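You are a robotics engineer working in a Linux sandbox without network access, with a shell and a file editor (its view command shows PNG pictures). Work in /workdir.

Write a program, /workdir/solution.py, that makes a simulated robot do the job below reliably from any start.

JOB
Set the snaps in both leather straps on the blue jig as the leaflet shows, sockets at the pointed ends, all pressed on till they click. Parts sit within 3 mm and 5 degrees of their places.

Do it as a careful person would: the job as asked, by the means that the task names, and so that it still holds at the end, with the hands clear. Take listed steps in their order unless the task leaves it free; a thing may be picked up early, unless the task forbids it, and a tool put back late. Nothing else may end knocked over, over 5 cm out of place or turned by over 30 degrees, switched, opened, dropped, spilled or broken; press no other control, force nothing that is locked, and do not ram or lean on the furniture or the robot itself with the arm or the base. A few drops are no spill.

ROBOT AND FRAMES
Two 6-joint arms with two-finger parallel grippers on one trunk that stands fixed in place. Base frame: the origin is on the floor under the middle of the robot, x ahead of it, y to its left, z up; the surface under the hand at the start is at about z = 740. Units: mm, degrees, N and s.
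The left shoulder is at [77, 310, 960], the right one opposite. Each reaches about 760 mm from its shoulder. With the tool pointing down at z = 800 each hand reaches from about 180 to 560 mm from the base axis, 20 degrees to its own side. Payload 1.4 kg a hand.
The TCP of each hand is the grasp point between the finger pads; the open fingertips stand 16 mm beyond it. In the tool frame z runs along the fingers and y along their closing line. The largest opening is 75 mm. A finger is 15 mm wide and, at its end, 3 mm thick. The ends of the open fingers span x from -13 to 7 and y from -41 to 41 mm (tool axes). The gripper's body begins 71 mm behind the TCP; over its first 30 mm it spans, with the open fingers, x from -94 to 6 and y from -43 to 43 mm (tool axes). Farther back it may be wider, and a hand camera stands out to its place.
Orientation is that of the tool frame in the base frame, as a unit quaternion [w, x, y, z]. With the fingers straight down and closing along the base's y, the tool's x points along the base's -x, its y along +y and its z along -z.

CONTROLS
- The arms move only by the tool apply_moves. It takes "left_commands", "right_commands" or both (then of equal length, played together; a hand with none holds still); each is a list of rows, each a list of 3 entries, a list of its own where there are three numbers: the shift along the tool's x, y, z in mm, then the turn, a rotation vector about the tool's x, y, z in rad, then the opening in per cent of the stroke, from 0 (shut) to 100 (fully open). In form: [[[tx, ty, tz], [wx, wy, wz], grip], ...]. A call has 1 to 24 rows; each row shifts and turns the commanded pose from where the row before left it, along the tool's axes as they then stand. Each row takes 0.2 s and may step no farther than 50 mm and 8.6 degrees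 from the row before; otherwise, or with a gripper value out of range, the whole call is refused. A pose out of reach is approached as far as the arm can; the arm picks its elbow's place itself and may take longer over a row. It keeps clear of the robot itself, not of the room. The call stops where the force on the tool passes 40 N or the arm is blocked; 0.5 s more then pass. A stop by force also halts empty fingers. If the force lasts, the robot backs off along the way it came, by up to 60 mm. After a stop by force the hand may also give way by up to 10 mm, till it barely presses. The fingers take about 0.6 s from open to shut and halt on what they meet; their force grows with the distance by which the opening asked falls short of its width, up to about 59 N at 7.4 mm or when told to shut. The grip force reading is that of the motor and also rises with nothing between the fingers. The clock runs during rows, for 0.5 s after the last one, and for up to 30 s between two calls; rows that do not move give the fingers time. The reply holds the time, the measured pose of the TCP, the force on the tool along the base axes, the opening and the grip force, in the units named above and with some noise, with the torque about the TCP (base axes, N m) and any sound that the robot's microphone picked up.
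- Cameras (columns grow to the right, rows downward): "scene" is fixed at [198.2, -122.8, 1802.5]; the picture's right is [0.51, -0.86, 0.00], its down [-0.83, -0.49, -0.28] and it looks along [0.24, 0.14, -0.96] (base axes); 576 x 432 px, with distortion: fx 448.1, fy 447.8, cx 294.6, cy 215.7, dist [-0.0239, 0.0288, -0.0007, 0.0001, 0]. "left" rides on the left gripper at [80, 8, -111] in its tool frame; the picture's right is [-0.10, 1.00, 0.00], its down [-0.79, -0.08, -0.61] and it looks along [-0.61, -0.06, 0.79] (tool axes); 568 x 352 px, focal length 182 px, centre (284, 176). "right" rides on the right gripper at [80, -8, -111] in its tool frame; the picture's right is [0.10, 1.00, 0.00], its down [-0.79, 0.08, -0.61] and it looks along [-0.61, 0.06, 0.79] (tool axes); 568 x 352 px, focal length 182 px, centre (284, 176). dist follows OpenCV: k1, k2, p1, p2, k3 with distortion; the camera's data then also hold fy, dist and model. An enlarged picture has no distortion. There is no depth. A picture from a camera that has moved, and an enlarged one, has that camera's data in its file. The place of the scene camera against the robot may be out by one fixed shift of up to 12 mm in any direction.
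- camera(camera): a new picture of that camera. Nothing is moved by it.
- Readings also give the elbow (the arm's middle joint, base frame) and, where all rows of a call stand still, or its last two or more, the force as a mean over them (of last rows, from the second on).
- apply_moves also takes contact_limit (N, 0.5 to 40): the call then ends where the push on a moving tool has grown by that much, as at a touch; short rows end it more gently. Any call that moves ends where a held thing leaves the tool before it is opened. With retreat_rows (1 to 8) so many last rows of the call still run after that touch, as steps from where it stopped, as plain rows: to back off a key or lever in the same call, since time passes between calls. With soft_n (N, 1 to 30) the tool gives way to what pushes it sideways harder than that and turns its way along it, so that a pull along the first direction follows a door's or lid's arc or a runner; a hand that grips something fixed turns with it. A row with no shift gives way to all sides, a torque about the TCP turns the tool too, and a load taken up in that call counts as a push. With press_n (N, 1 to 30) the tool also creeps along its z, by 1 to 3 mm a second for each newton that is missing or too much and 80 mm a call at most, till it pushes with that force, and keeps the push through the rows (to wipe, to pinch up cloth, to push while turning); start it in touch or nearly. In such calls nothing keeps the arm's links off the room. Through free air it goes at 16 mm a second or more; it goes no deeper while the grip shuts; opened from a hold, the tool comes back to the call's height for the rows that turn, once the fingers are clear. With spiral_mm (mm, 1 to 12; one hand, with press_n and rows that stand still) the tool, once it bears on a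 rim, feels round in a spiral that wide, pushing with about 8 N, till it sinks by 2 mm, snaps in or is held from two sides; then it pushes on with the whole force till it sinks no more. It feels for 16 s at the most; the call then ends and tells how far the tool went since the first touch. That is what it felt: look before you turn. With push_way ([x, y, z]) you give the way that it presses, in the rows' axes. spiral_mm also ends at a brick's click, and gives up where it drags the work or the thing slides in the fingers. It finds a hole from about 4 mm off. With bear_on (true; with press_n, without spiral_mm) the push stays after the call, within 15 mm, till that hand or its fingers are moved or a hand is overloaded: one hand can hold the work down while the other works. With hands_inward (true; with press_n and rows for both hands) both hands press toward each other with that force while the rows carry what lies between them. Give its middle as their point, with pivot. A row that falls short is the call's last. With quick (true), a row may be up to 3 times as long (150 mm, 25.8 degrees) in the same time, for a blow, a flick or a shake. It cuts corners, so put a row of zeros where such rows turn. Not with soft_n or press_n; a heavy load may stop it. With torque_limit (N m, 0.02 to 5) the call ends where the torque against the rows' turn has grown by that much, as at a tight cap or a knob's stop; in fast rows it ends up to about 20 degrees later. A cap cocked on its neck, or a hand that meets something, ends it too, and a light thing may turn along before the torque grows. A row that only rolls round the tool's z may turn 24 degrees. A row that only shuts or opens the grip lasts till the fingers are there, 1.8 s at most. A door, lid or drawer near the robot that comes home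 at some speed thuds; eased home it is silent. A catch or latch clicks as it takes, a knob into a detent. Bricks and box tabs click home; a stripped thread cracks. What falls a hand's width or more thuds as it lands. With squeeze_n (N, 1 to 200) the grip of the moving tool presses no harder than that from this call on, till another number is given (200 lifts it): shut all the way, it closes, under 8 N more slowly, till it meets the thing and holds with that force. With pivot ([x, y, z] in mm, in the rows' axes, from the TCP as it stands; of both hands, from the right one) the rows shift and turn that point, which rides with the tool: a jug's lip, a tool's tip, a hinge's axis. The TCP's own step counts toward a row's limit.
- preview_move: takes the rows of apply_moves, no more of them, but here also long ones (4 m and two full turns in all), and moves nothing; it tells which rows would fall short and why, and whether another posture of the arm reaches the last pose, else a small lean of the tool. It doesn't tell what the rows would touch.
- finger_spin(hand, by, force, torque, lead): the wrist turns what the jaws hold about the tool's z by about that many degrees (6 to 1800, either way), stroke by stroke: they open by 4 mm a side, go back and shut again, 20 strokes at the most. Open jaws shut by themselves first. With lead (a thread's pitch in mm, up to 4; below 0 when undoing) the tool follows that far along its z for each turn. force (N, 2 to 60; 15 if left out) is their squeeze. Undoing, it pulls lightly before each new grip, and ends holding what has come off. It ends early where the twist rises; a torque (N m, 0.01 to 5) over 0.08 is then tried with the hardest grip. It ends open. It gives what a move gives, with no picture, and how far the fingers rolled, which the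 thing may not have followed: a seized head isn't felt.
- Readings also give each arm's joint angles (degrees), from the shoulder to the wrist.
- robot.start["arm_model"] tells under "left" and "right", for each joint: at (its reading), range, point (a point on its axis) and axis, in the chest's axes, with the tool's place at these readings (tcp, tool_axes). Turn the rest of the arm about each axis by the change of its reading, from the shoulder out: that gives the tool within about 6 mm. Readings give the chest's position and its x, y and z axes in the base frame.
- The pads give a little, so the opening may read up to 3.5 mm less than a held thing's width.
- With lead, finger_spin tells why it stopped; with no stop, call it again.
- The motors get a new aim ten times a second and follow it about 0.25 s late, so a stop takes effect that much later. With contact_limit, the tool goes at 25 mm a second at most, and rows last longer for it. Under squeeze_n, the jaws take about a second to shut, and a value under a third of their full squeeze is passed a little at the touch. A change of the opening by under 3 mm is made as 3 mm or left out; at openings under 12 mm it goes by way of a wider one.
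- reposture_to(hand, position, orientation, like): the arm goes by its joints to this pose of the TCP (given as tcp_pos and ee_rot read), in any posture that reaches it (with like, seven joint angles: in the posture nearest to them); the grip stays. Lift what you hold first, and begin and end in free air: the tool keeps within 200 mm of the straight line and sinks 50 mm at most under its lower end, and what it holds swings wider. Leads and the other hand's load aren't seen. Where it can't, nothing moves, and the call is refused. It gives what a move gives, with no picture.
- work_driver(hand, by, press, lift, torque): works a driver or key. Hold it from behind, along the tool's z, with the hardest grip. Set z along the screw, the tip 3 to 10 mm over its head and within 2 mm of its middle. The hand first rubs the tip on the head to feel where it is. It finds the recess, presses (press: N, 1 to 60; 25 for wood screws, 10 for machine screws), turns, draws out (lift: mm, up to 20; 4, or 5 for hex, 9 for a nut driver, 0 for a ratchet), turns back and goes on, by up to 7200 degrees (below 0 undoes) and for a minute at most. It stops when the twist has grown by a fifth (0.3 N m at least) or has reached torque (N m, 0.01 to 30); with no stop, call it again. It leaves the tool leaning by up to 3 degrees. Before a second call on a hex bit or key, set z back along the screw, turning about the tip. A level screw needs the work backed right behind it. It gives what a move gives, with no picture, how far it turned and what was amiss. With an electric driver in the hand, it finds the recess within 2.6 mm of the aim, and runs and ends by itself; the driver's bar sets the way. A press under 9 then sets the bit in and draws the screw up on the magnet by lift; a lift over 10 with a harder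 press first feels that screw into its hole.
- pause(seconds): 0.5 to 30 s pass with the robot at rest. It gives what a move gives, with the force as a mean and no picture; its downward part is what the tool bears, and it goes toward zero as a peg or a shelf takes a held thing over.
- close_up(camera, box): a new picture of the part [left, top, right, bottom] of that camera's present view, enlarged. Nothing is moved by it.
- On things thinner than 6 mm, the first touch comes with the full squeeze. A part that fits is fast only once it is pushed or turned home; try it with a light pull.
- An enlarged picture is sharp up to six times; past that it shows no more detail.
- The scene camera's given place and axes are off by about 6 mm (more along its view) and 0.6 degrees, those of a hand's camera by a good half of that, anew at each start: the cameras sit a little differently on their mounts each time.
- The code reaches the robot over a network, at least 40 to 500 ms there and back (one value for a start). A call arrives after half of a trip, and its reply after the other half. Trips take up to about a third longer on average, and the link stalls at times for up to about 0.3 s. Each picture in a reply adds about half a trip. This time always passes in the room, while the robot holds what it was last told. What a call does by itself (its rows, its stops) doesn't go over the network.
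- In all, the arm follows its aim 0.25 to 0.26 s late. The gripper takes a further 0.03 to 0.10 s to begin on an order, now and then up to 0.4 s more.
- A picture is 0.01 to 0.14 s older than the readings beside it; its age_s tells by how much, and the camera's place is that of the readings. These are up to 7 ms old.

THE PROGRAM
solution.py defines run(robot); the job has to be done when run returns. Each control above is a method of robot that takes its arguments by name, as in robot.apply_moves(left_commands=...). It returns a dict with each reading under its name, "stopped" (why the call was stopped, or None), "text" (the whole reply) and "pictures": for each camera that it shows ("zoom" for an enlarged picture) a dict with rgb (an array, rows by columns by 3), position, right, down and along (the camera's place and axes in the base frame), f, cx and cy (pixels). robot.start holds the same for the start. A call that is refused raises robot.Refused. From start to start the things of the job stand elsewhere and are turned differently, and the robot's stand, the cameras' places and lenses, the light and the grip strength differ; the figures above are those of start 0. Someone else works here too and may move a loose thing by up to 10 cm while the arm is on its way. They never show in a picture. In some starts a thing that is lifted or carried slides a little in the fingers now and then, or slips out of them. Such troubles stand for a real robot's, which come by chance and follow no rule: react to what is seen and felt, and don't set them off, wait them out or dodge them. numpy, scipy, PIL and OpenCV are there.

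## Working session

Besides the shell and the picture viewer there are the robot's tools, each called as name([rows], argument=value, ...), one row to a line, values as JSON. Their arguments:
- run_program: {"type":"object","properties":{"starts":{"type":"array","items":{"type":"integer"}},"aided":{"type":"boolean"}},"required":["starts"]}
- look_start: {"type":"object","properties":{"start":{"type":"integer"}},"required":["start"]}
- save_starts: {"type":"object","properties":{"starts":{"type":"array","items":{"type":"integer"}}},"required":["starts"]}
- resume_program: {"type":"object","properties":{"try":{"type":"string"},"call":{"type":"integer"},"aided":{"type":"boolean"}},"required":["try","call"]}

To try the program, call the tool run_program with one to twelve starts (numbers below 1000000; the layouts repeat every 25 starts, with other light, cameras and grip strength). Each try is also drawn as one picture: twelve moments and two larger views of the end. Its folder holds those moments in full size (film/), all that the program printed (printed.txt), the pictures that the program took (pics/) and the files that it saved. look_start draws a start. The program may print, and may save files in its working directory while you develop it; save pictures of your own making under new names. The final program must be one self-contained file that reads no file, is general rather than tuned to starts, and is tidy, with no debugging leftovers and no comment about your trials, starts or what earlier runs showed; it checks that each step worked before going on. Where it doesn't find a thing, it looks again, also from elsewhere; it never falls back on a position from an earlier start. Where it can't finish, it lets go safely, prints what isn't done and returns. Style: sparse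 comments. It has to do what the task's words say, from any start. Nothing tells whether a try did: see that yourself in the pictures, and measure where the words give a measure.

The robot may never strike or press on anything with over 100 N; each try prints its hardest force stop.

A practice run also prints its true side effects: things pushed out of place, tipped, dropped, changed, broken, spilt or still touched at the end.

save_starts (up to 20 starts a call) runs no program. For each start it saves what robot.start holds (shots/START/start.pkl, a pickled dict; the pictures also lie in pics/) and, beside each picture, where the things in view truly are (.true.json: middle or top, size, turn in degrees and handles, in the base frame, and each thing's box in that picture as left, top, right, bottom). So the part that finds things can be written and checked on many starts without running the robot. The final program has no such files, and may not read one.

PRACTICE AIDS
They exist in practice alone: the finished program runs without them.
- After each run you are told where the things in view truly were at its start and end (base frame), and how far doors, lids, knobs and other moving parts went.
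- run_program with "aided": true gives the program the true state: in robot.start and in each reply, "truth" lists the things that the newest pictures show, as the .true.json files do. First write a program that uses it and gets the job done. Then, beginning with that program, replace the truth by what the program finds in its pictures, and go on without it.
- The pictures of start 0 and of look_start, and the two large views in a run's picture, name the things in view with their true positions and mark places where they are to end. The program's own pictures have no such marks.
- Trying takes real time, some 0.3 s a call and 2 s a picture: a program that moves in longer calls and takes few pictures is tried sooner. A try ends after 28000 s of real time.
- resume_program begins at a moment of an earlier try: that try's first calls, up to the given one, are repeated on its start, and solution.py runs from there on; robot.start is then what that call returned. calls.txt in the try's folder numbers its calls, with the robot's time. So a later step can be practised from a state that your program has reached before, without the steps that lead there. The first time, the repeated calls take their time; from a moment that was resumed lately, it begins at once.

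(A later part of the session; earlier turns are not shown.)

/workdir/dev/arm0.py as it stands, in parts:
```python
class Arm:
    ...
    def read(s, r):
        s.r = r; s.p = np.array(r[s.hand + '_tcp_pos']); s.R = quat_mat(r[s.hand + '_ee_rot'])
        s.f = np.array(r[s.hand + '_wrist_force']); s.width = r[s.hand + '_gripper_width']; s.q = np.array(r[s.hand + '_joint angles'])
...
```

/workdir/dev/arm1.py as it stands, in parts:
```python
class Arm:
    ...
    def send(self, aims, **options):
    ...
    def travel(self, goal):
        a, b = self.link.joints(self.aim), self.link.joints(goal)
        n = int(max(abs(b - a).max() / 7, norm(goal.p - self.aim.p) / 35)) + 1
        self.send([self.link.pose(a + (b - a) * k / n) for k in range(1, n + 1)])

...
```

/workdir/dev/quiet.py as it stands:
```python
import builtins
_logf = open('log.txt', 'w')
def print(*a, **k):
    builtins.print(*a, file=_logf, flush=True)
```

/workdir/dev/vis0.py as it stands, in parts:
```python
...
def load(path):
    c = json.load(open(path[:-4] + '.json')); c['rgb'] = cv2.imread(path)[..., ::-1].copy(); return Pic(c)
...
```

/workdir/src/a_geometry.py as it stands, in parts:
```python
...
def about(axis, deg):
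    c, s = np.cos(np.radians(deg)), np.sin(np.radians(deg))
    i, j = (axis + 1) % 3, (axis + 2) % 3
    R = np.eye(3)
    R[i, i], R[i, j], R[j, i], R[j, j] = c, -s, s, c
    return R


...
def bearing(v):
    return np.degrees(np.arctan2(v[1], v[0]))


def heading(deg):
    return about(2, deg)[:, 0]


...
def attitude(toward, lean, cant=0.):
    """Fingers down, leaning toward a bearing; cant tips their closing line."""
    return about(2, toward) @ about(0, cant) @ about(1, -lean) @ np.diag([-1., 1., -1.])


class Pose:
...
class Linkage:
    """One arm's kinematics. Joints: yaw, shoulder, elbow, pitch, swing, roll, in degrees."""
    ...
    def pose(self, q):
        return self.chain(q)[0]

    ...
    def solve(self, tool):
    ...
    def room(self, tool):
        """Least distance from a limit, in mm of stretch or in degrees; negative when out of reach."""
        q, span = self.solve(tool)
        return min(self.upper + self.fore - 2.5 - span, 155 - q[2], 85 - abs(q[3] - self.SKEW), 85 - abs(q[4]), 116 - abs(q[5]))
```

View /workdir/tmp/a.png

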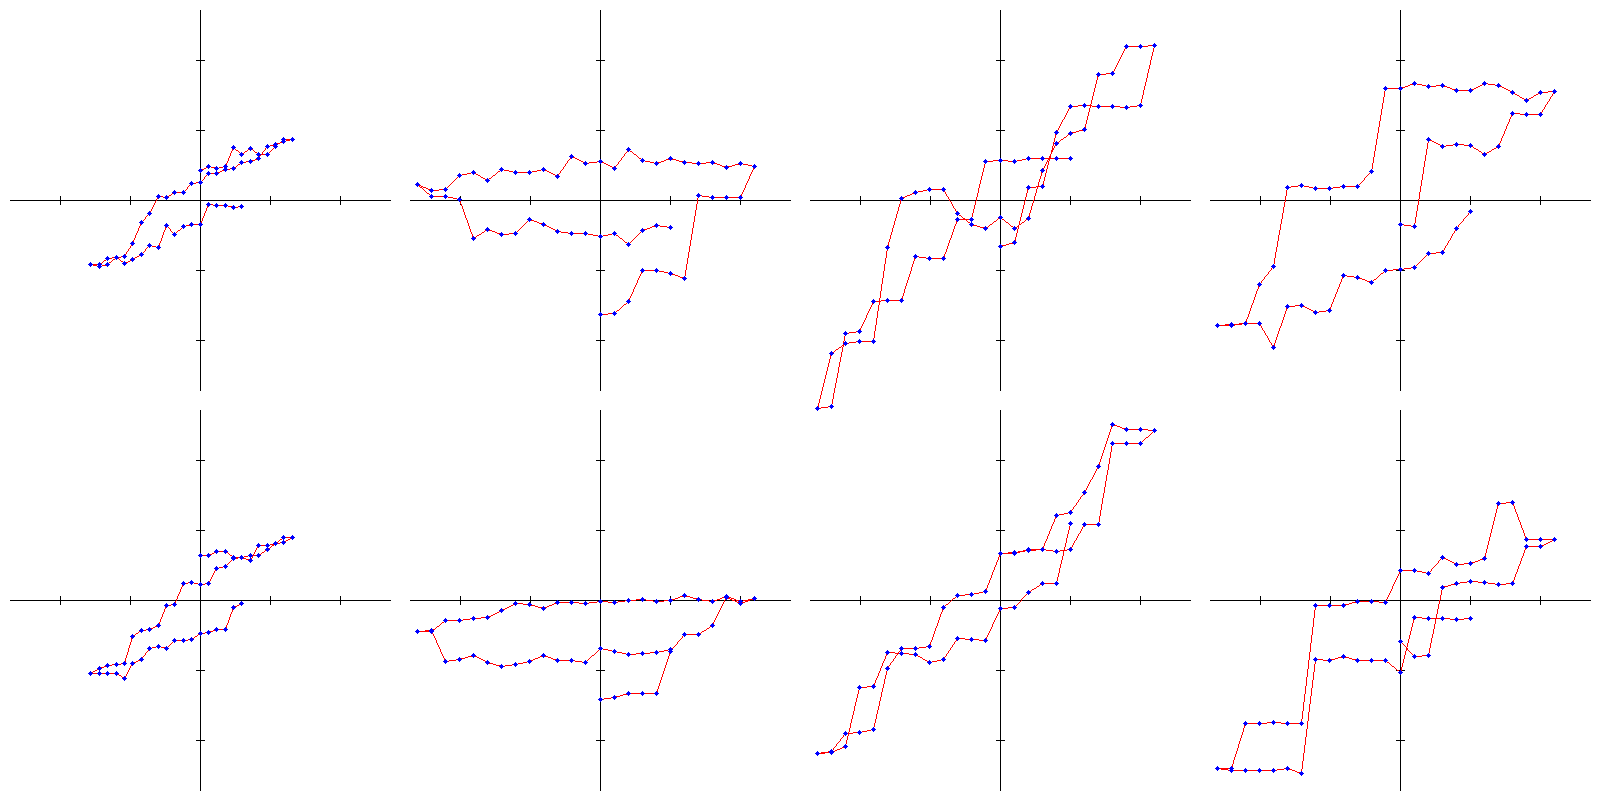

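```bash
cd /workdir; cat runs/009_start1/log.txt | cut -c1-200 | head -8; python3 - << EOF
import pickle, numpy as np
exec(open('src/a_geometry.py').read())
np.set_printoptions(precision=2, suppress=True, linewidth=200, floatmode='fixed', sign=' ')
s=pickle.load(open('shots/1/start.pkl','rb'))
D=pickle.load(open('runs/009_start1/log.pkl','rb'))
k=Linkage(s['arm_model']['right'],np.array(s['chest position']))
L=[e for e in D['log'] if e['j']==3]; q0=L[0]['qc']; print(q0,k.solve(k.pose(q0))[1])
for e in L[:46]: print('%5.2f'%(e['qc'][3]-q0[3]), k.pose(e['qc']).p, e['p'], e['q']-q0)
EOF
```

```text
[-0.7 -1.2  5. ] [433.31066244  24.48873423 747.29935831]
[0, 0, 5] [-0.4 -0.7  4.8] [445.6  16.5 760.8] [ 0.14  0.76  0.13  1.73 -0.12  0.09] None
[ 1.1 -1.2  8.5] [403.47476037  46.50138123 718.95353387]
[0, 0, 12] [ 0.7 -1.5  8.8] [443.7  16.3 759.1] [-0.02  0.91  0.21  1.82 -0.11  0.1 ] None
[ 0.8 -0.9 15.1] [385.66482855  59.64233035 705.05750905]
[0, 0, 16] [ 1.6 -1.1 13.9] [442.4  17.6 757.8] [ 0.    0.92  0.44  1.85 -0.1   0.1 ] None
[ 1.7 -1.4 15.5] [367.43127781  73.09635018 692.87665581]
[0, 0, 20] [ 1.1 -0.8 15.6] [441.4  17.9 756.5] [-0.    1.04  0.5   1.91 -0.2   0.1 ] None
[-5.61 50.65 48.79 61.27  0.21 -0.57] 470.19832425742374
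 0.00 [ 568.41 -349.84  844.78] [ 569.50 -350.10  850.30] [-0.00 -0.83  0.36 -0.30 -0.11  0.27]
 0.10 [ 567.99 -349.80  844.72] [ 569.40 -351.00  849.90] [-0.10 -0.83  0.45 -0.40 -0.11  0.27]
 0.20 [ 567.57 -349.76  844.65] [ 569.30 -350.60  849.60] [-0.07 -0.81  0.47 -0.40 -0.10  0.28]
 0.30 [ 567.15 -349.72  844.59] [ 566.90 -350.80  849.00] [-0.10 -0.82  0.54  0.09 -0.11  0.17]
 0.40 [ 566.73 -349.68  844.52] [ 567.00 -350.00  849.00] [-0.01 -0.79  0.49  0.12 -0.11  0.17]
 0.50 [ 566.31 -349.64  844.46] [ 567.00 -350.00  849.00] [-0.01 -0.77  0.46  0.13 -0.11  0.17]
 0.60 [ 565.89 -349.60  844.40] [ 567.10 -349.90  849.10] [ 0.00 -0.78  0.46  0.13 -0.11  0.17]
 0.70 [ 565.47 -349.56  844.34] [ 567.20 -350.20  849.10] [-0.03 -0.77  0.44  0.11 -0.12  0.17]
 0.80 [ 565.05 -349.51  844.28] [ 567.10 -350.20  849.00] [-0.03 -0.77  0.45  0.12 -0.12  0.17]
 0.90 [ 564.63 -349.47  844.22] [ 566.10 -349.70  848.60] [ 0.04 -0.73  0.44  0.38 -0.20  0.18]
 1.00 [ 564.21 -349.43  844.16] [ 566.10 -349.70  848.50] [ 0.04 -0.72  0.44  0.38 -0.20  0.18]
 1.10 [ 563.79 -349.39  844.10] [ 566.10 -349.70  848.50] [ 0.04 -0.71  0.40  0.43 -0.20  0.18]
 1.00 [ 564.21 -349.43  844.16] [ 566.10 -349.70  848.50] [ 0.04 -0.71  0.40  0.43 -0.20  0.18]
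 0.90 [ 564.63 -349.47  844.22] [ 566.10 -349.70  848.50] [ 0.04 -0.71  0.40  0.43 -0.20  0.18]
 0.80 [ 565.05 -349.51  844.28] [ 565.00 -349.90  848.00] [ 0.01 -0.63  0.35  0.70 -0.21  0.18]
 0.70 [ 565.47 -349.56  844.34] [ 565.10 -349.90  848.10] [ 0.01 -0.64  0.34  0.69 -0.21  0.18]
 0.60 [ 565.89 -349.60  844.40] [ 566.90 -350.40  847.80] [-0.06 -0.52  0.25  0.30 -0.10  0.18]
 0.50 [ 566.31 -349.64  844.46] [ 567.00 -349.90  847.90] [-0.00 -0.56  0.30  0.26 -0.11  0.17]
 0.40 [ 566.73 -349.68  844.52] [ 567.00 -349.90  847.80] [-0.00 -0.55  0.30  0.25 -0.11  0.17]
 0.30 [ 567.15 -349.72  844.59] [ 568.20 -349.30  848.40] [ 0.11 -0.42 -0.04  0.30 -0.21  0.18]
 0.20 [ 567.57 -349.76  844.65] [ 568.20 -349.70  847.90] [ 0.06 -0.41  0.05  0.19 -0.19  0.18]
 0.10 [ 567.99 -349.80  844.72] [ 568.00 -350.20  847.60] [ 0.01 -0.37  0.04  0.21 -0.21  0.18]
 0.00 [ 568.41 -349.84  844.78] [ 568.00 -350.20  847.60] [ 0.01 -0.37  0.04  0.21 -0.21  0.18]
-0.10 [ 568.83 -349.88  844.85] [ 569.20 -350.30  848.10] [ 0.01 -0.39  0.01 -0.02 -0.21  0.18]
-0.20 [ 569.24 -349.93  844.92] [ 569.10 -350.30  848.00] [ 0.01 -0.38  0.02 -0.01 -0.21  0.18]
-0.30 [ 569.66 -349.97  844.98] [ 569.00 -350.20  847.80] [ 0.02 -0.37  0.03 -0.01 -0.20  0.18]
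-0.40 [ 570.08 -350.01  845.05] [ 569.30 -349.80  847.80] [ 0.06 -0.35  0.01 -0.04 -0.19  0.18]
-0.50 [ 570.50 -350.05  845.12] [ 569.30 -349.80  847.80] [ 0.06 -0.35  0.01 -0.04 -0.19  0.18]
-0.60 [ 570.92 -350.09  845.19] [ 569.30 -349.80  847.80] [ 0.06 -0.35  0.01 -0.04 -0.19  0.18]
-0.70 [ 571.34 -350.13  845.26] [ 570.60 -350.00  846.30] [ 0.02 -0.37  0.45 -0.88 -0.10  0.18]
-0.80 [ 571.76 -350.17  845.33] [ 570.50 -350.40  846.20] [-0.01 -0.36  0.46 -0.88 -0.11  0.17]
-0.90 [ 572.17 -350.21  845.41] [ 570.40 -350.30  846.10] [-0.01 -0.35  0.47 -0.87 -0.11  0.17]
-1.00 [ 572.59 -350.25  845.48] [ 570.50 -350.40  846.20] [-0.01 -0.36  0.46 -0.88 -0.11  0.17]
-1.10 [ 573.01 -350.30  845.55] [ 570.50 -350.40  846.20] [-0.01 -0.36  0.46 -0.88 -0.11  0.17]
-1.20 [ 573.43 -350.34  845.63] [ 572.00 -350.40  846.50] [-0.00 -0.36  0.44 -1.21 -0.11  0.17]
-1.30 [ 573.85 -350.38  845.70] [ 571.90 -350.40  846.30] [-0.00 -0.34  0.45 -1.20 -0.11  0.17]
-1.20 [ 573.43 -350.34  845.63] [ 572.00 -350.50  846.30] [-0.01 -0.33  0.44 -1.22 -0.11  0.17]
-1.10 [ 573.01 -350.30  845.55] [ 572.00 -350.50  846.30] [-0.01 -0.33  0.44 -1.22 -0.11  0.17]
-1.00 [ 572.59 -350.25  845.48] [ 572.10 -350.60  846.50] [-0.02 -0.35  0.43 -1.22 -0.11  0.17]
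-0.90 [ 572.17 -350.21  845.41] [ 572.00 -350.60  846.30] [-0.02 -0.33  0.44 -1.22 -0.11  0.17]
-0.80 [ 571.76 -350.17  845.33] [ 571.90 -350.60  846.30] [-0.02 -0.34  0.44 -1.20 -0.12  0.17]
-0.70 [ 571.34 -350.13  845.26] [ 571.90 -350.00  846.20] [ 0.04 -0.36  0.50 -1.24 -0.10  0.18]
-0.60 [ 570.92 -350.09  845.19] [ 569.70 -350.40  846.80] [-0.02 -0.34  0.23 -0.42 -0.12  0.17]
-0.50 [ 570.50 -350.05  845.12] [ 569.90 -350.20  847.00] [-0.00 -0.35  0.21 -0.43 -0.11  0.17]
-0.40 [ 570.08 -350.01  845.05] [ 569.90 -350.20  846.90] [-0.00 -0.31  0.16 -0.40 -0.11  0.17]
-0.30 [ 569.66 -349.97  844.98] [ 569.90 -350.20  847.00] [-0.00 -0.35  0.21 -0.43 -0.11  0.17]
```

```bash
cd /workdir; cat > dev/t.py << 'EOF'
import pickle
LOG = []
def snap(a, tag, zoom=1, c=(284, 176)):
    r = a.robot.close_up(camera=a.hand, box=[c[0] - 284 / zoom, c[1] - 176 / zoom, c[0] + 284 / zoom, c[1] + 176 / zoom]) if zoom > 1 else a.robot.camera(camera=a.hand)
    LOG.append(dict(tag=tag, hand=a.hand, pic=list(r['pictures'].values())[0], reply={k: v for k, v in a.reply.items() if k not in ('pictures', 'text')}, w=a.width))
def over(a, X, lean, h):
    best = None
    for az in range(-180, 180, 5):
        R = attitude(az, lean); T = Pose(np.array(X) + [0, 0, h] - R @ [-4, 0, 16], R)
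        q, span = a.link.solve(T); sc = min(a.link.room(T), 15) - abs(q[5]) * .02 + (q[5] * a.link.base[1] < 0) * .5
        if best is None or sc > best[0]: best = (sc, T)
    return best[1] if a.link.room(best[1]) > 2 else None
def run(robot):
    A = {h: Arm(robot, h) for h in ('left', 'right')}
    truth = robot.start['truth']
    for h, sg in (('left', 1), ('right', -1)):
        a = A[h]; a.grip = 75
        a.travel(Pose([310, 250 * sg, 1000], attitude(-12 * sg, 15))); snap(a, 'survey')
    for h, sg in (('left', 1), ('right', -1)):
        A[h].travel(Pose([270, 430 * sg, 930], attitude(25 * sg, 0)))
    for h, sg, m in (('left', 1, 'brass'), ('right', -1, 'nickel')):
        a = A[h]
        a.travel(Pose([300, 300 * sg, 860], attitude(0, 0)))
        for w in (60, 30, 10):
            a.grip = w; a.send([a.aim] * 3); snap(a, 'finger', 1); snap(a, 'finger', 5, (284, 160))
        a.grip = 30
        caps = [t for t in truth if m + ' snap cap' in t['name']]
        c = np.mean([t['centre'] for t in caps], 0) + about(2, caps[0]['yaw']) @ [0, 26, 0]
        a.travel(Pose(a.aim.p + [0, 0, 50], a.aim.R))
        for X, hh, tag in ((c, 90, 'board'), (c + about(2, caps[0]['yaw']) @ [25, 0, 0], 25, 'board'), (c + about(2, caps[0]['yaw']) @ [-50, 26, 0], 20, 'board')):
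            T = over(a, X, -25, hh)
            if T: a.travel(T); snap(a, tag); snap(a, tag, 2.5, (284, 150))
        a.travel(Pose(a.aim.p + [0, 0, 70], a.aim.R))
        J = [t for t in truth if 'jig' in t['name']][0]
        for hh in (100, 25):
            T = over(a, J['centre'], -25, hh + 10)
            if T: a.travel(T); snap(a, 'jig'); snap(a, 'jig', 2.5, (284, 150))
        a.travel(Pose(a.aim.p + [0, 0, 90], a.aim.R))
        S = np.array([t for t in truth if 'brown' in t['name']][0]['centre'])
        az = bearing(S - a.link.base); T = Pose(a.link.base * [1, 1, 0] + heading(az) * 545 + [0, 0, 900], attitude(az, 15))
        a.grip = 75; a.travel(T); snap(a, 'rack'); snap(a, 'rack', 2, (284, 130))
        a.travel(Pose([270, 430 * sg, 930], attitude(25 * sg, 0)))
    pickle.dump(dict(log=LOG, start=robot.start), open('log.pkl', 'wb'))
EOF
cat dev/quiet.py src/a_geometry.py dev/arm1.py dev/t.py > solution.py
```

```text
(no output)
```

run_program(starts=[2,5,9,12], aided=true)

```text
start 2: the program ran to its end; ended at 62 s after 70 calls; force stops 0; side effects: none; picture: runs/010_start2/film.png
truly, at the start (base frame, mm): snap jig middle [419.0, 74.0, 751.0], turned -172.0 degrees; brass snap cap middle [523.0, 391.0, 767.0], turned -120.0 degrees; brass snap cap middle [498.0, 348.0, 767.0], turned -120.0 degrees; brass snap cap middle [473.0, 304.0, 767.0], turned -120.0 degrees; brass snap cap middle [449.0, 261.0, 767.0], turned -120.0 degrees; brown leather strap middle [605.0, 11.0, 756.0], turned -90.0 degrees; nickel snap cap middle [385.0, -195.0, 767.0], turned -61.0 degrees; nickel snap cap middle [409.0, -239.0, 767.0], turned -61.0 degrees; nickel snap cap middle [433.0, -283.0, 767.0], turned -61.0 degrees; nickel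 snap cap middle [457.0, -327.0, 767.0], turned -61.0 degrees; black leather strap middle [669.0, 11.0, 756.0], turned -90.0 degrees; brass snap socket middle [519.0, 279.0, 763.0], turned -120.0 degrees; brass snap socket middle [568.0, 365.0, 763.0], turned -120.0 degrees; brass snap stud middle [494.0, 235.0, 764.0], turned -120.0 degrees; brass snap stud middle [543.0, 322.0, 764.0], turned -120.0 degrees; nickel snap socket middle [479.0, -258.0, 763.0], turned -61.0 degrees
truly, at the end (base frame, mm): snap jig middle [419.0, 74.0, 751.0], turned -172.0 degrees; brass snap cap middle [523.0, 391.0, 767.0], turned -120.0 degrees; brass snap cap middle [498.0, 348.0, 767.0], turned -120.0 degrees; brass snap cap middle [473.0, 304.0, 767.0], turned -120.0 degrees; brown leather strap middle [605.0, 11.0, 756.0], turned -90.0 degrees; nickel snap cap middle [385.0, -195.0, 767.0], turned -61.0 degrees; nickel snap cap middle [409.0, -239.0, 767.0], turned -61.0 degrees; nickel snap cap middle [433.0, -283.0, 767.0], turned -61.0 degrees; nickel snap cap middle [457.0, -327.0, 767.0], turned -61.0 degrees; black leather strap middle [669.0, 11.0, 756.0], turned -90.0 degrees; brass snap socket middle [519.0, 279.0, 763.0], turned -120.0 degrees; brass snap socket middle [568.0, 365.0, 763.0], turned -120.0 degrees; brass snap stud middle [494.0, 235.0, 764.0], turned -120.0 degrees; brass snap stud middle [543.0, 322.0, 764.0], turned -120.0 degrees; nickel snap socket middle [479.0, -258.0, 763.0], turned -61.0 degrees; nickel snap socket middle [431.0, -170.0, 763.0], turned -61.0 degrees

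start 5: the program ran to its end; ended at 95 s after 72 calls; force stops 0; side effects: none; picture: runs/010_start5/film.png
truly, at the start (base frame, mm): snap jig middle [511.0, -50.0, 751.0], turned -90.0 degrees; brass snap cap middle [495.0, 361.0, 767.0], turned -104.0 degrees; brass snap cap middle [483.0, 312.0, 767.0], turned -104.0 degrees; brass snap cap middle [472.0, 264.0, 767.0], turned -104.0 degrees; brass snap cap middle [460.0, 215.0, 767.0], turned -104.0 degrees; brown leather strap middle [619.0, 13.0, 756.0], turned -94.0 degrees; nickel snap cap middle [466.0, -271.0, 767.0], turned -119.0 degrees; nickel snap cap middle [441.0, -315.0, 767.0], turned -119.0 degrees; nickel snap cap middle [417.0, -358.0, 767.0], turned -119.0 degrees; nickel snap cap middle [392.0, -402.0, 767.0], turned -119.0 degrees; black leather strap middle [683.0, 9.0, 756.0], turned -94.0 degrees; brass snap socket middle [522.0, 251.0, 763.0], turned -104.0 degrees; brass snap socket middle [546.0, 349.0, 763.0], turned -104.0 degrees; brass snap stud middle [510.0, 203.0, 764.0], turned -104.0 degrees; brass snap stud middle [534.0, 300.0, 764.0], turned -104.0 degrees; nickel snap socket middle [462.0, -384.0, 763.0], turned -119.0 degrees
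truly, at the end (base frame, mm): snap jig middle [511.0, -50.0, 751.0], turned -90.0 degrees; brass snap cap middle [495.0, 361.0, 767.0], turned -104.0 degrees; brass snap cap middle [483.0, 312.0, 767.0], turned -104.0 degrees; brass snap cap middle [472.0, 264.0, 767.0], turned -104.0 degrees; brass snap cap middle [460.0, 215.0, 767.0], turned -104.0 degrees; brown leather strap middle [619.0, 13.0, 756.0], turned -94.0 degrees; nickel snap cap middle [466.0, -271.0, 767.0], turned -119.0 degrees; nickel snap cap middle [441.0, -315.0, 767.0], turned -119.0 degrees; nickel snap cap middle [417.0, -358.0, 767.0], turned -119.0 degrees; nickel snap cap middle [392.0, -402.0, 767.0], turned -119.0 degrees; black leather strap middle [683.0, 9.0, 756.0], turned -94.0 degrees; brass snap socket middle [522.0, 251.0, 763.0], turned -104.0 degrees; brass snap socket middle [546.0, 349.0, 763.0], turned -104.0 degrees; brass snap stud middle [510.0, 203.0, 764.0], turned -104.0 degrees; brass snap stud middle [534.0, 300.0, 764.0], turned -104.0 degrees; nickel snap socket middle [462.0, -384.0, 763.0], turned -119.0 degrees

start 9: the program ran to its end; ended at 80 s after 72 calls; force stops 0; side effects: none; picture: runs/010_start9/film.png
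truly, at the start (base frame, mm): snap jig middle [511.0, 50.0, 751.0], turned -90.0 degrees; brass snap cap middle [549.0, 429.0, 767.0], turned -115.0 degrees; brass snap cap middle [528.0, 383.0, 767.0], turned -115.0 degrees; brass snap cap middle [507.0, 338.0, 767.0], turned -115.0 degrees; brass snap cap middle [487.0, 292.0, 767.0], turned -115.0 degrees; brown leather strap middle [625.0, 78.0, 756.0], turned -95.0 degrees; nickel snap cap middle [516.0, -205.0, 767.0], turned -70.0 degrees; nickel snap cap middle [534.0, -252.0, 767.0], turned -70.0 degrees; nickel snap cap middle [551.0, -299.0, 767.0], turned -70.0 degrees; nickel snap cap middle [568.0, -345.0, 767.0], turned -70.0 degrees; black leather strap middle [689.0, 73.0, 756.0], turned -95.0 degrees; brass snap socket middle [555.0, 316.0, 763.0], turned -115.0 degrees; brass snap socket middle [596.0, 407.0, 763.0], turned -115.0 degrees; brass snap stud middle [534.0, 271.0, 764.0], turned -115.0 degrees; brass snap stud middle [575.0, 362.0, 764.0], turned -115.0 degrees; nickel snap socket middle [600.0, -280.0, 763.0], turned -70.0 degrees
truly, at the end (base frame, mm): snap jig middle [511.0, 50.0, 751.0], turned -90.0 degrees; brass snap cap middle [549.0, 429.0, 767.0], turned -115.0 degrees; brass snap cap middle [528.0, 383.0, 767.0], turned -115.0 degrees; brass snap cap middle [507.0, 338.0, 767.0], turned -115.0 degrees; brass snap cap middle [487.0, 292.0, 767.0], turned -115.0 degrees; brown leather strap middle [625.0, 78.0, 756.0], turned -95.0 degrees; nickel snap cap middle [516.0, -205.0, 767.0], turned -70.0 degrees; nickel snap cap middle [534.0, -252.0, 767.0], turned -70.0 degrees; nickel snap cap middle [551.0, -299.0, 767.0], turned -70.0 degrees; nickel snap cap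 middle [568.0, -345.0, 767.0], turned -70.0 degrees; black leather strap middle [689.0, 73.0, 756.0], turned -95.0 degrees; brass snap socket middle [555.0, 316.0, 763.0], turned -115.0 degrees; brass snap socket middle [596.0, 407.0, 763.0], turned -115.0 degrees; brass snap stud middle [534.0, 271.0, 764.0], turned -115.0 degrees; brass snap stud middle [575.0, 362.0, 764.0], turned -115.0 degrees; nickel snap socket middle [600.0, -280.0, 763.0], turned -70.0 degrees

start 12: the program ran to its end; ended at 66 s after 64 calls; force stops 0; side effects: none; picture: runs/010_start12/film.png
truly, at the start (base frame, mm): snap jig middle [481.0, -153.0, 751.0], turned 87.0 degrees; brass snap cap middle [439.0, 236.0, 767.0], turned -64.0 degrees; brass snap cap middle [461.0, 191.0, 767.0], turned -64.0 degrees; brass snap cap middle [484.0, 146.0, 767.0], turned -64.0 degrees; brass snap cap middle [506.0, 101.0, 767.0], turned -64.0 degrees; brown leather strap middle [597.0, -178.0, 756.0], turned -98.0 degrees; nickel snap cap middle [425.0, -380.0, 767.0], turned -68.0 degrees; nickel snap cap middle [444.0, -427.0, 767.0], turned -68.0 degrees; nickel snap cap middle [463.0, -473.0, 767.0], turned -68.0 degrees; nickel snap cap middle [481.0, -519.0, 767.0], turned -68.0 degrees; black leather strap middle [661.0, -187.0, 756.0], turned -98.0 degrees; brass snap socket middle [530.0, 169.0, 763.0], turned -64.0 degrees; brass snap socket middle [486.0, 259.0, 763.0], turned -64.0 degrees; brass snap stud middle [552.0, 125.0, 764.0], turned -64.0 degrees; brass snap stud middle [508.0, 214.0, 764.0], turned -64.0 degrees; nickel snap socket middle [511.0, -454.0, 763.0], turned -68.0 degrees
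truly, at the end (base frame, mm): snap jig middle [481.0, -153.0, 751.0], turned 87.0 degrees; brass snap cap middle [439.0, 236.0, 767.0], turned -64.0 degrees; brass snap cap middle [461.0, 191.0, 767.0], turned -64.0 degrees; brass snap cap middle [484.0, 146.0, 767.0], turned -64.0 degrees; brass snap cap middle [506.0, 101.0, 767.0], turned -64.0 degrees; brown leather strap middle [597.0, -178.0, 756.0], turned -98.0 degrees; nickel snap cap middle [425.0, -380.0, 767.0], turned -68.0 degrees; nickel snap cap middle [444.0, -427.0, 767.0], turned -68.0 degrees; nickel snap cap middle [463.0, -473.0, 767.0], turned -68.0 degrees; nickel snap cap middle [481.0, -519.0, 767.0], turned -68.0 degrees; black leather strap middle [661.0, -187.0, 756.0], turned -98.0 degrees; brass snap socket middle [530.0, 169.0, 763.0], turned -64.0 degrees; brass snap socket middle [486.0, 259.0, 763.0], turned -64.0 degrees; brass snap stud middle [552.0, 125.0, 764.0], turned -64.0 degrees; brass snap stud middle [508.0, 214.0, 764.0], turned -64.0 degrees; nickel snap socket middle [511.0, -454.0, 763.0], turned -68.0 degrees
```

```bash
cd /workdir; cat runs/01*_start*/log.txt | cut -c1-300 | head; ls -d runs/01*
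```

```text
['clock: 26.7', 'left hand out of reach, approached as far as the arm can: row 2 (row 2: joint 4 at its end (1 is at the shoulder); short by 10.0 mm and 0.0 degrees)', "left joints allow a turn about the tool's z of: [0.0, -50.0]"]
runs/010_start12
runs/010_start2
runs/010_start5
runs/010_start9
```

```bash
cd /workdir; ls . src dev tmp runs; cat src/a_geometry.py; cat dev/arm1.py dev/quiet.py dev/t.py
```

```text
.:
dev
mont.py
pics
runs
shots
solution.py
src
start0
tmp

dev:
arm0.py
arm1.py
kin.py
quiet.py
t.py
vis0.py

runs:
001_start0
003_start0
004_start0
005_start0
005_start3
006_start0
006_start3
008_start0
009_start0
009_start1
010_start12
010_start2
010_start5
010_start9

src:
a_geometry.py

tmp:
a.png
b.png
c1.py
j1.py
j2.py
j3.py
k1.py
out.txt
p1.py
r1.py
views.pkl
"""Sets the snaps in two leather straps on the blue jig, guided by the hand cameras."""
import cv2
import numpy as np
from numpy.linalg import norm
from scipy.spatial.transform import Rotation

UP = np.array([0., 0., 1.])


class Trouble(Exception):
    pass


# ---------------------------------------------------------------- geometry

def vec(*v):
    return np.array(v, float)


def unit(v):
    return np.asarray(v, float) / (norm(v, axis=-1, keepdims=True) + 1e-12)


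def spin(w):
    return cv2.Rodrigues(np.asarray(w, float))[0]


def unspin(R):
    return Rotation.from_matrix(R).as_rotvec()


def about(axis, deg):
    c, s = np.cos(np.radians(deg)), np.sin(np.radians(deg))
    i, j = (axis + 1) % 3, (axis + 2) % 3
    R = np.eye(3)
    R[i, i], R[i, j], R[j, i], R[j, j] = c, -s, s, c
    return R


def wrap(deg):
    return (deg + 180) % 360 - 180


def bearing(v):
    return np.degrees(np.arctan2(v[1], v[0]))


def heading(deg):
    return about(2, deg)[:, 0]


def cross_matrix(v):
    return np.array([[0, -v[2], v[1]], [v[2], 0, -v[0]], [-v[1], v[0], 0]])


def attitude(toward, lean, cant=0.):
    """Fingers down, leaning toward a bearing; cant tips their closing line."""
    return about(2, toward) @ about(0, cant) @ about(1, -lean) @ np.diag([-1., 1., -1.])


class Pose:
    def __init__(self, p=(0, 0, 0), R=np.eye(3)):
        self.p, self.R = np.array(p, float), R

    def __call__(self, X):
        return np.asarray(X, float) @ self.R.T + self.p

    def __mul__(self, other):
        return Pose(self(other.p), self.R @ other.R)

    def __add__(self, shift):
        return Pose(self.p + shift, self.R)

    @property
    def inv(self):
        return Pose(-self.p @ self.R, self.R.T)

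    @property
    def yaw(self):
        return bearing(self.R[:, 0])

    def nudged(self, twist):
        return Pose(self.p + twist[:3], spin(twist[3:]) @ self.R)

    def twist_to(self, other):
        return np.r_[other.p - self.p, unspin(other.R @ self.R.T)]


def flat(p, yaw):
    return Pose(p, about(2, yaw))


class Linkage:
    """One arm's kinematics. Joints: yaw, shoulder, elbow, pitch, swing, roll, in degrees."""
    SKEW = 13.8
    MOTORS = [0, 1, 3, 4, 5, 6]

    def __init__(self, model, chest):
        point, axis = np.array(model['point']) + chest, np.array(model['axis'])
        self.base = vec(*point[0][:2], point[1][2])
        self.offset = norm((point[1] - point[0])[:2])
        wrist = point[5] + axis[5] * ((point[6] - point[5]) @ axis[5])
        self.upper, self.fore = norm(point[3] - point[1]), norm(point[4] - point[3])
        self.link = norm(wrist - point[4])
        self.wrist = np.array(model['tool_axes']) @ (wrist - model['tcp'] - chest)
        q = self.joints(Pose(model['tcp'] + chest, np.array(model['tool_axes']).T))
        self.sign = np.sign([a @ b for (_, a), b in zip(self.chain(q)[1], axis[self.MOTORS])])
        self.zero = q - self.sign * np.array(model['at'])[self.MOTORS]

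    def measure(self, angles, tcp):
        """Joints from their readings, sharpened by the finer reading of the TCP."""
        q = self.zero + self.sign * np.array(angles)[self.MOTORS]
        J = np.radians(self.jacobian(q)[:3])
        return q + J.T @ np.linalg.solve(J @ J.T + 6 * np.eye(3), tcp - self.pose(q).p)

    def chain(self, q):
        R, p, joints = about(2, q[0]), self.base, [(self.base, UP)]
        p = p + R[:, 0] * self.offset
        for angle, length in zip(q[1:4], (self.upper, self.fore, self.link)):
            joints.append((p, R[:, 1]))
            R = R @ about(1, angle)
            p = p + R[:, 2] * length
        joints.append((p, -R[:, 0]))
        R = R @ about(0, -q[4])
        joints.append((p, R[:, 2]))
        R = R @ about(2, q[5])
        return Pose(p - R @ self.wrist, R), joints

    def pose(self, q):
        return self.chain(q)[0]

    def jacobian(self, q):
        tool, joints = self.chain(q)
        return np.array([np.r_[cross_matrix(a) @ (tool.p - p), a] for p, a in joints]).T

    def solve(self, tool):
        w = tool(self.wrist) - self.base
        out = unit([w[0], w[1], 0])
        side, z = vec(-out[1], out[0], 0), tool.R[:, 2]
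        d = unit(z - side * (z @ side))
        k = w - d * self.link - out * self.offset
        r, h = k @ out, k[2]
        span = np.hypot(r, h)
        bend = np.arccos(np.clip((span ** 2 - self.upper ** 2 - self.fore ** 2) / (2 * self.upper * self.fore), -1, 1))
        shoulder = np.arctan2(r, h) - np.arctan2(self.fore * np.sin(bend), self.upper + self.fore * np.cos(bend))
        pitch = np.arctan2(d @ out, d[2]) % (2 * np.pi) - shoulder - bend
        x = cross_matrix(side) @ d
        roll = np.arctan2(tool.R[:, 0] @ cross_matrix(z) @ x, tool.R[:, 0] @ x)
        return np.degrees([np.arctan2(w[1], w[0]), shoulder, bend, pitch, np.arcsin(z @ side), roll]), span

    def joints(self, tool):
        return self.solve(tool)[0]

    def room(self, tool):
        """Least distance from a limit, in mm of stretch or in degrees; negative when out of reach."""
        q, span = self.solve(tool)
        return min(self.upper + self.fore - 2.5 - span, 155 - q[2], 85 - abs(q[3] - self.SKEW), 85 - abs(q[4]), 116 - abs(q[5]))
class Arm:
    def __init__(self, robot, hand):
        self.robot, self.hand = robot, hand
        self.link = Linkage(robot.start['arm_model'][hand], np.array(robot.start['chest position']))
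        self.note(robot.start)
        self.aim, self.grip = self.read, self.width
        self.centre, self.play = np.zeros(6), vec(.3, .4, .6, .5, .4, .4)
        self.way = np.zeros(6)

    def note(self, reply):
        w, x, y, z = reply[self.hand + '_ee_rot']
        self.read = Pose(reply[self.hand + '_tcp_pos'], Rotation.from_quat([x, y, z, w]).as_matrix())
        self.q = self.link.measure(reply[self.hand + '_joint angles'], self.read.p)
        self.width, self.force, self.reply = reply[self.hand + '_gripper_width'], np.array(reply[self.hand + '_wrist_force']), reply

    def send(self, aims, **options):
        rows, at = [], self.aim
        for aim in aims:
            n = int(max(norm(aim.p - at.p) / 49, np.degrees(norm(at.twist_to(aim)[3:])) / 8.5)) + 1
            step = at.twist_to(aim) / n
            for _ in range(n):
                rows.append([(step[:3] @ at.R).tolist(), (step[3:] @ at.R).tolist(), self.grip / .75])
                at = at.nudged(step)
        for i in range(0, len(rows), 24):
            self.note(self.robot.apply_moves(**{self.hand + '_commands': rows[i:i + 24]}, **options))
            if self.reply['stopped'] or 'short' in self.reply['text']: print([l for l in self.reply['text'].split('\n') if not l.startswith(('left_', 'right_', 'chest'))]); break
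        self.aim = at

    def travel(self, goal):
        a, b = self.link.joints(self.aim), self.link.joints(goal)
        n = int(max(abs(b - a).max() / 7, norm(goal.p - self.aim.p) / 35)) + 1
        self.send([self.link.pose(a + (b - a) * k / n) for k in range(1, n + 1)])

    def nudge(self, goal, learn=.5):
        q0, q = self.q, self.link.joints(goal)
        d = q - q0
        now = self.link.joints(self.aim)
        lag = self.centre + np.sign(d) * self.play
        qc = np.where(abs(d) > .02, q + lag, np.clip(now, q + self.centre - self.play, q + self.centre + self.play))
        self.send([self.link.pose(qc)])
        LOG.append(dict(hand=self.hand, q0=q0, q=q, was=now, qc=qc, got=self.q, err=self.read.p - goal.p, f=self.force))
import builtins
_logf = open('log.txt', 'w')
def print(*a, **k):
    builtins.print(*a, file=_logf, flush=True)
import pickle
LOG = []
def snap(a, tag, zoom=1, c=(284, 176)):
    r = a.robot.close_up(camera=a.hand, box=[c[0] - 284 / zoom, c[1] - 176 / zoom, c[0] + 284 / zoom, c[1] + 176 / zoom]) if zoom > 1 else a.robot.camera(camera=a.hand)
    LOG.append(dict(tag=tag, hand=a.hand, pic=list(r['pictures'].values())[0], reply={k: v for k, v in a.reply.items() if k not in ('pictures', 'text')}, w=a.width))
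def over(a, X, lean, h):
    best = None
    for az in range(-180, 180, 5):
        R = attitude(az, lean); T = Pose(np.array(X) + [0, 0, h] - R @ [-4, 0, 16], R)
        q, span = a.link.solve(T); sc = min(a.link.room(T), 15) - abs(q[5]) * .02 + (q[5] * a.link.base[1] < 0) * .5
        if best is None or sc > best[0]: best = (sc, T)
    return best[1] if a.link.room(best[1]) > 2 else None
def run(robot):
    A = {h: Arm(robot, h) for h in ('left', 'right')}
    truth = robot.start['truth']
    for h, sg in (('left', 1), ('right', -1)):
        a = A[h]; a.grip = 75
        a.travel(Pose([310, 250 * sg, 1000], attitude(-12 * sg, 15))); snap(a, 'survey')
    for h, sg in (('left', 1), ('right', -1)):
        A[h].travel(Pose([270, 430 * sg, 930], attitude(25 * sg, 0)))
    for h, sg, m in (('left', 1, 'brass'), ('right', -1, 'nickel')):
        a = A[h]
        a.travel(Pose([300, 300 * sg, 860], attitude(0, 0)))
        for w in (60, 30, 10):
            a.grip = w; a.send([a.aim] * 3); snap(a, 'finger', 1); snap(a, 'finger', 5, (284, 160))
        a.grip = 30
        caps = [t for t in truth if m + ' snap cap' in t['name']]
        c = np.mean([t['centre'] for t in caps], 0) + about(2, caps[0]['yaw']) @ [0, 26, 0]
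        a.travel(Pose(a.aim.p + [0, 0, 50], a.aim.R))
        for X, hh, tag in ((c, 90, 'board'), (c + about(2, caps[0]['yaw']) @ [25, 0, 0], 25, 'board'), (c + about(2, caps[0]['yaw']) @ [-50, 26, 0], 20, 'board')):
            T = over(a, X, -25, hh)
            if T: a.travel(T); snap(a, tag); snap(a, tag, 2.5, (284, 150))
        a.travel(Pose(a.aim.p + [0, 0, 70], a.aim.R))
        J = [t for t in truth if 'jig' in t['name']][0]
        for hh in (100, 25):
            T = over(a, J['centre'], -25, hh + 10)
            if T: a.travel(T); snap(a, 'jig'); snap(a, 'jig', 2.5, (284, 150))
        a.travel(Pose(a.aim.p + [0, 0, 90], a.aim.R))
        S = np.array([t for t in truth if 'brown' in t['name']][0]['centre'])
        az = bearing(S - a.link.base); T = Pose(a.link.base * [1, 1, 0] + heading(az) * 545 + [0, 0, 900], attitude(az, 15))
        a.grip = 75; a.travel(T); snap(a, 'rack'); snap(a, 'rack', 2, (284, 130))
        a.travel(Pose([270, 430 * sg, 930], attitude(25 * sg, 0)))
    pickle.dump(dict(log=LOG, start=robot.start), open('log.pkl', 'wb'))
```

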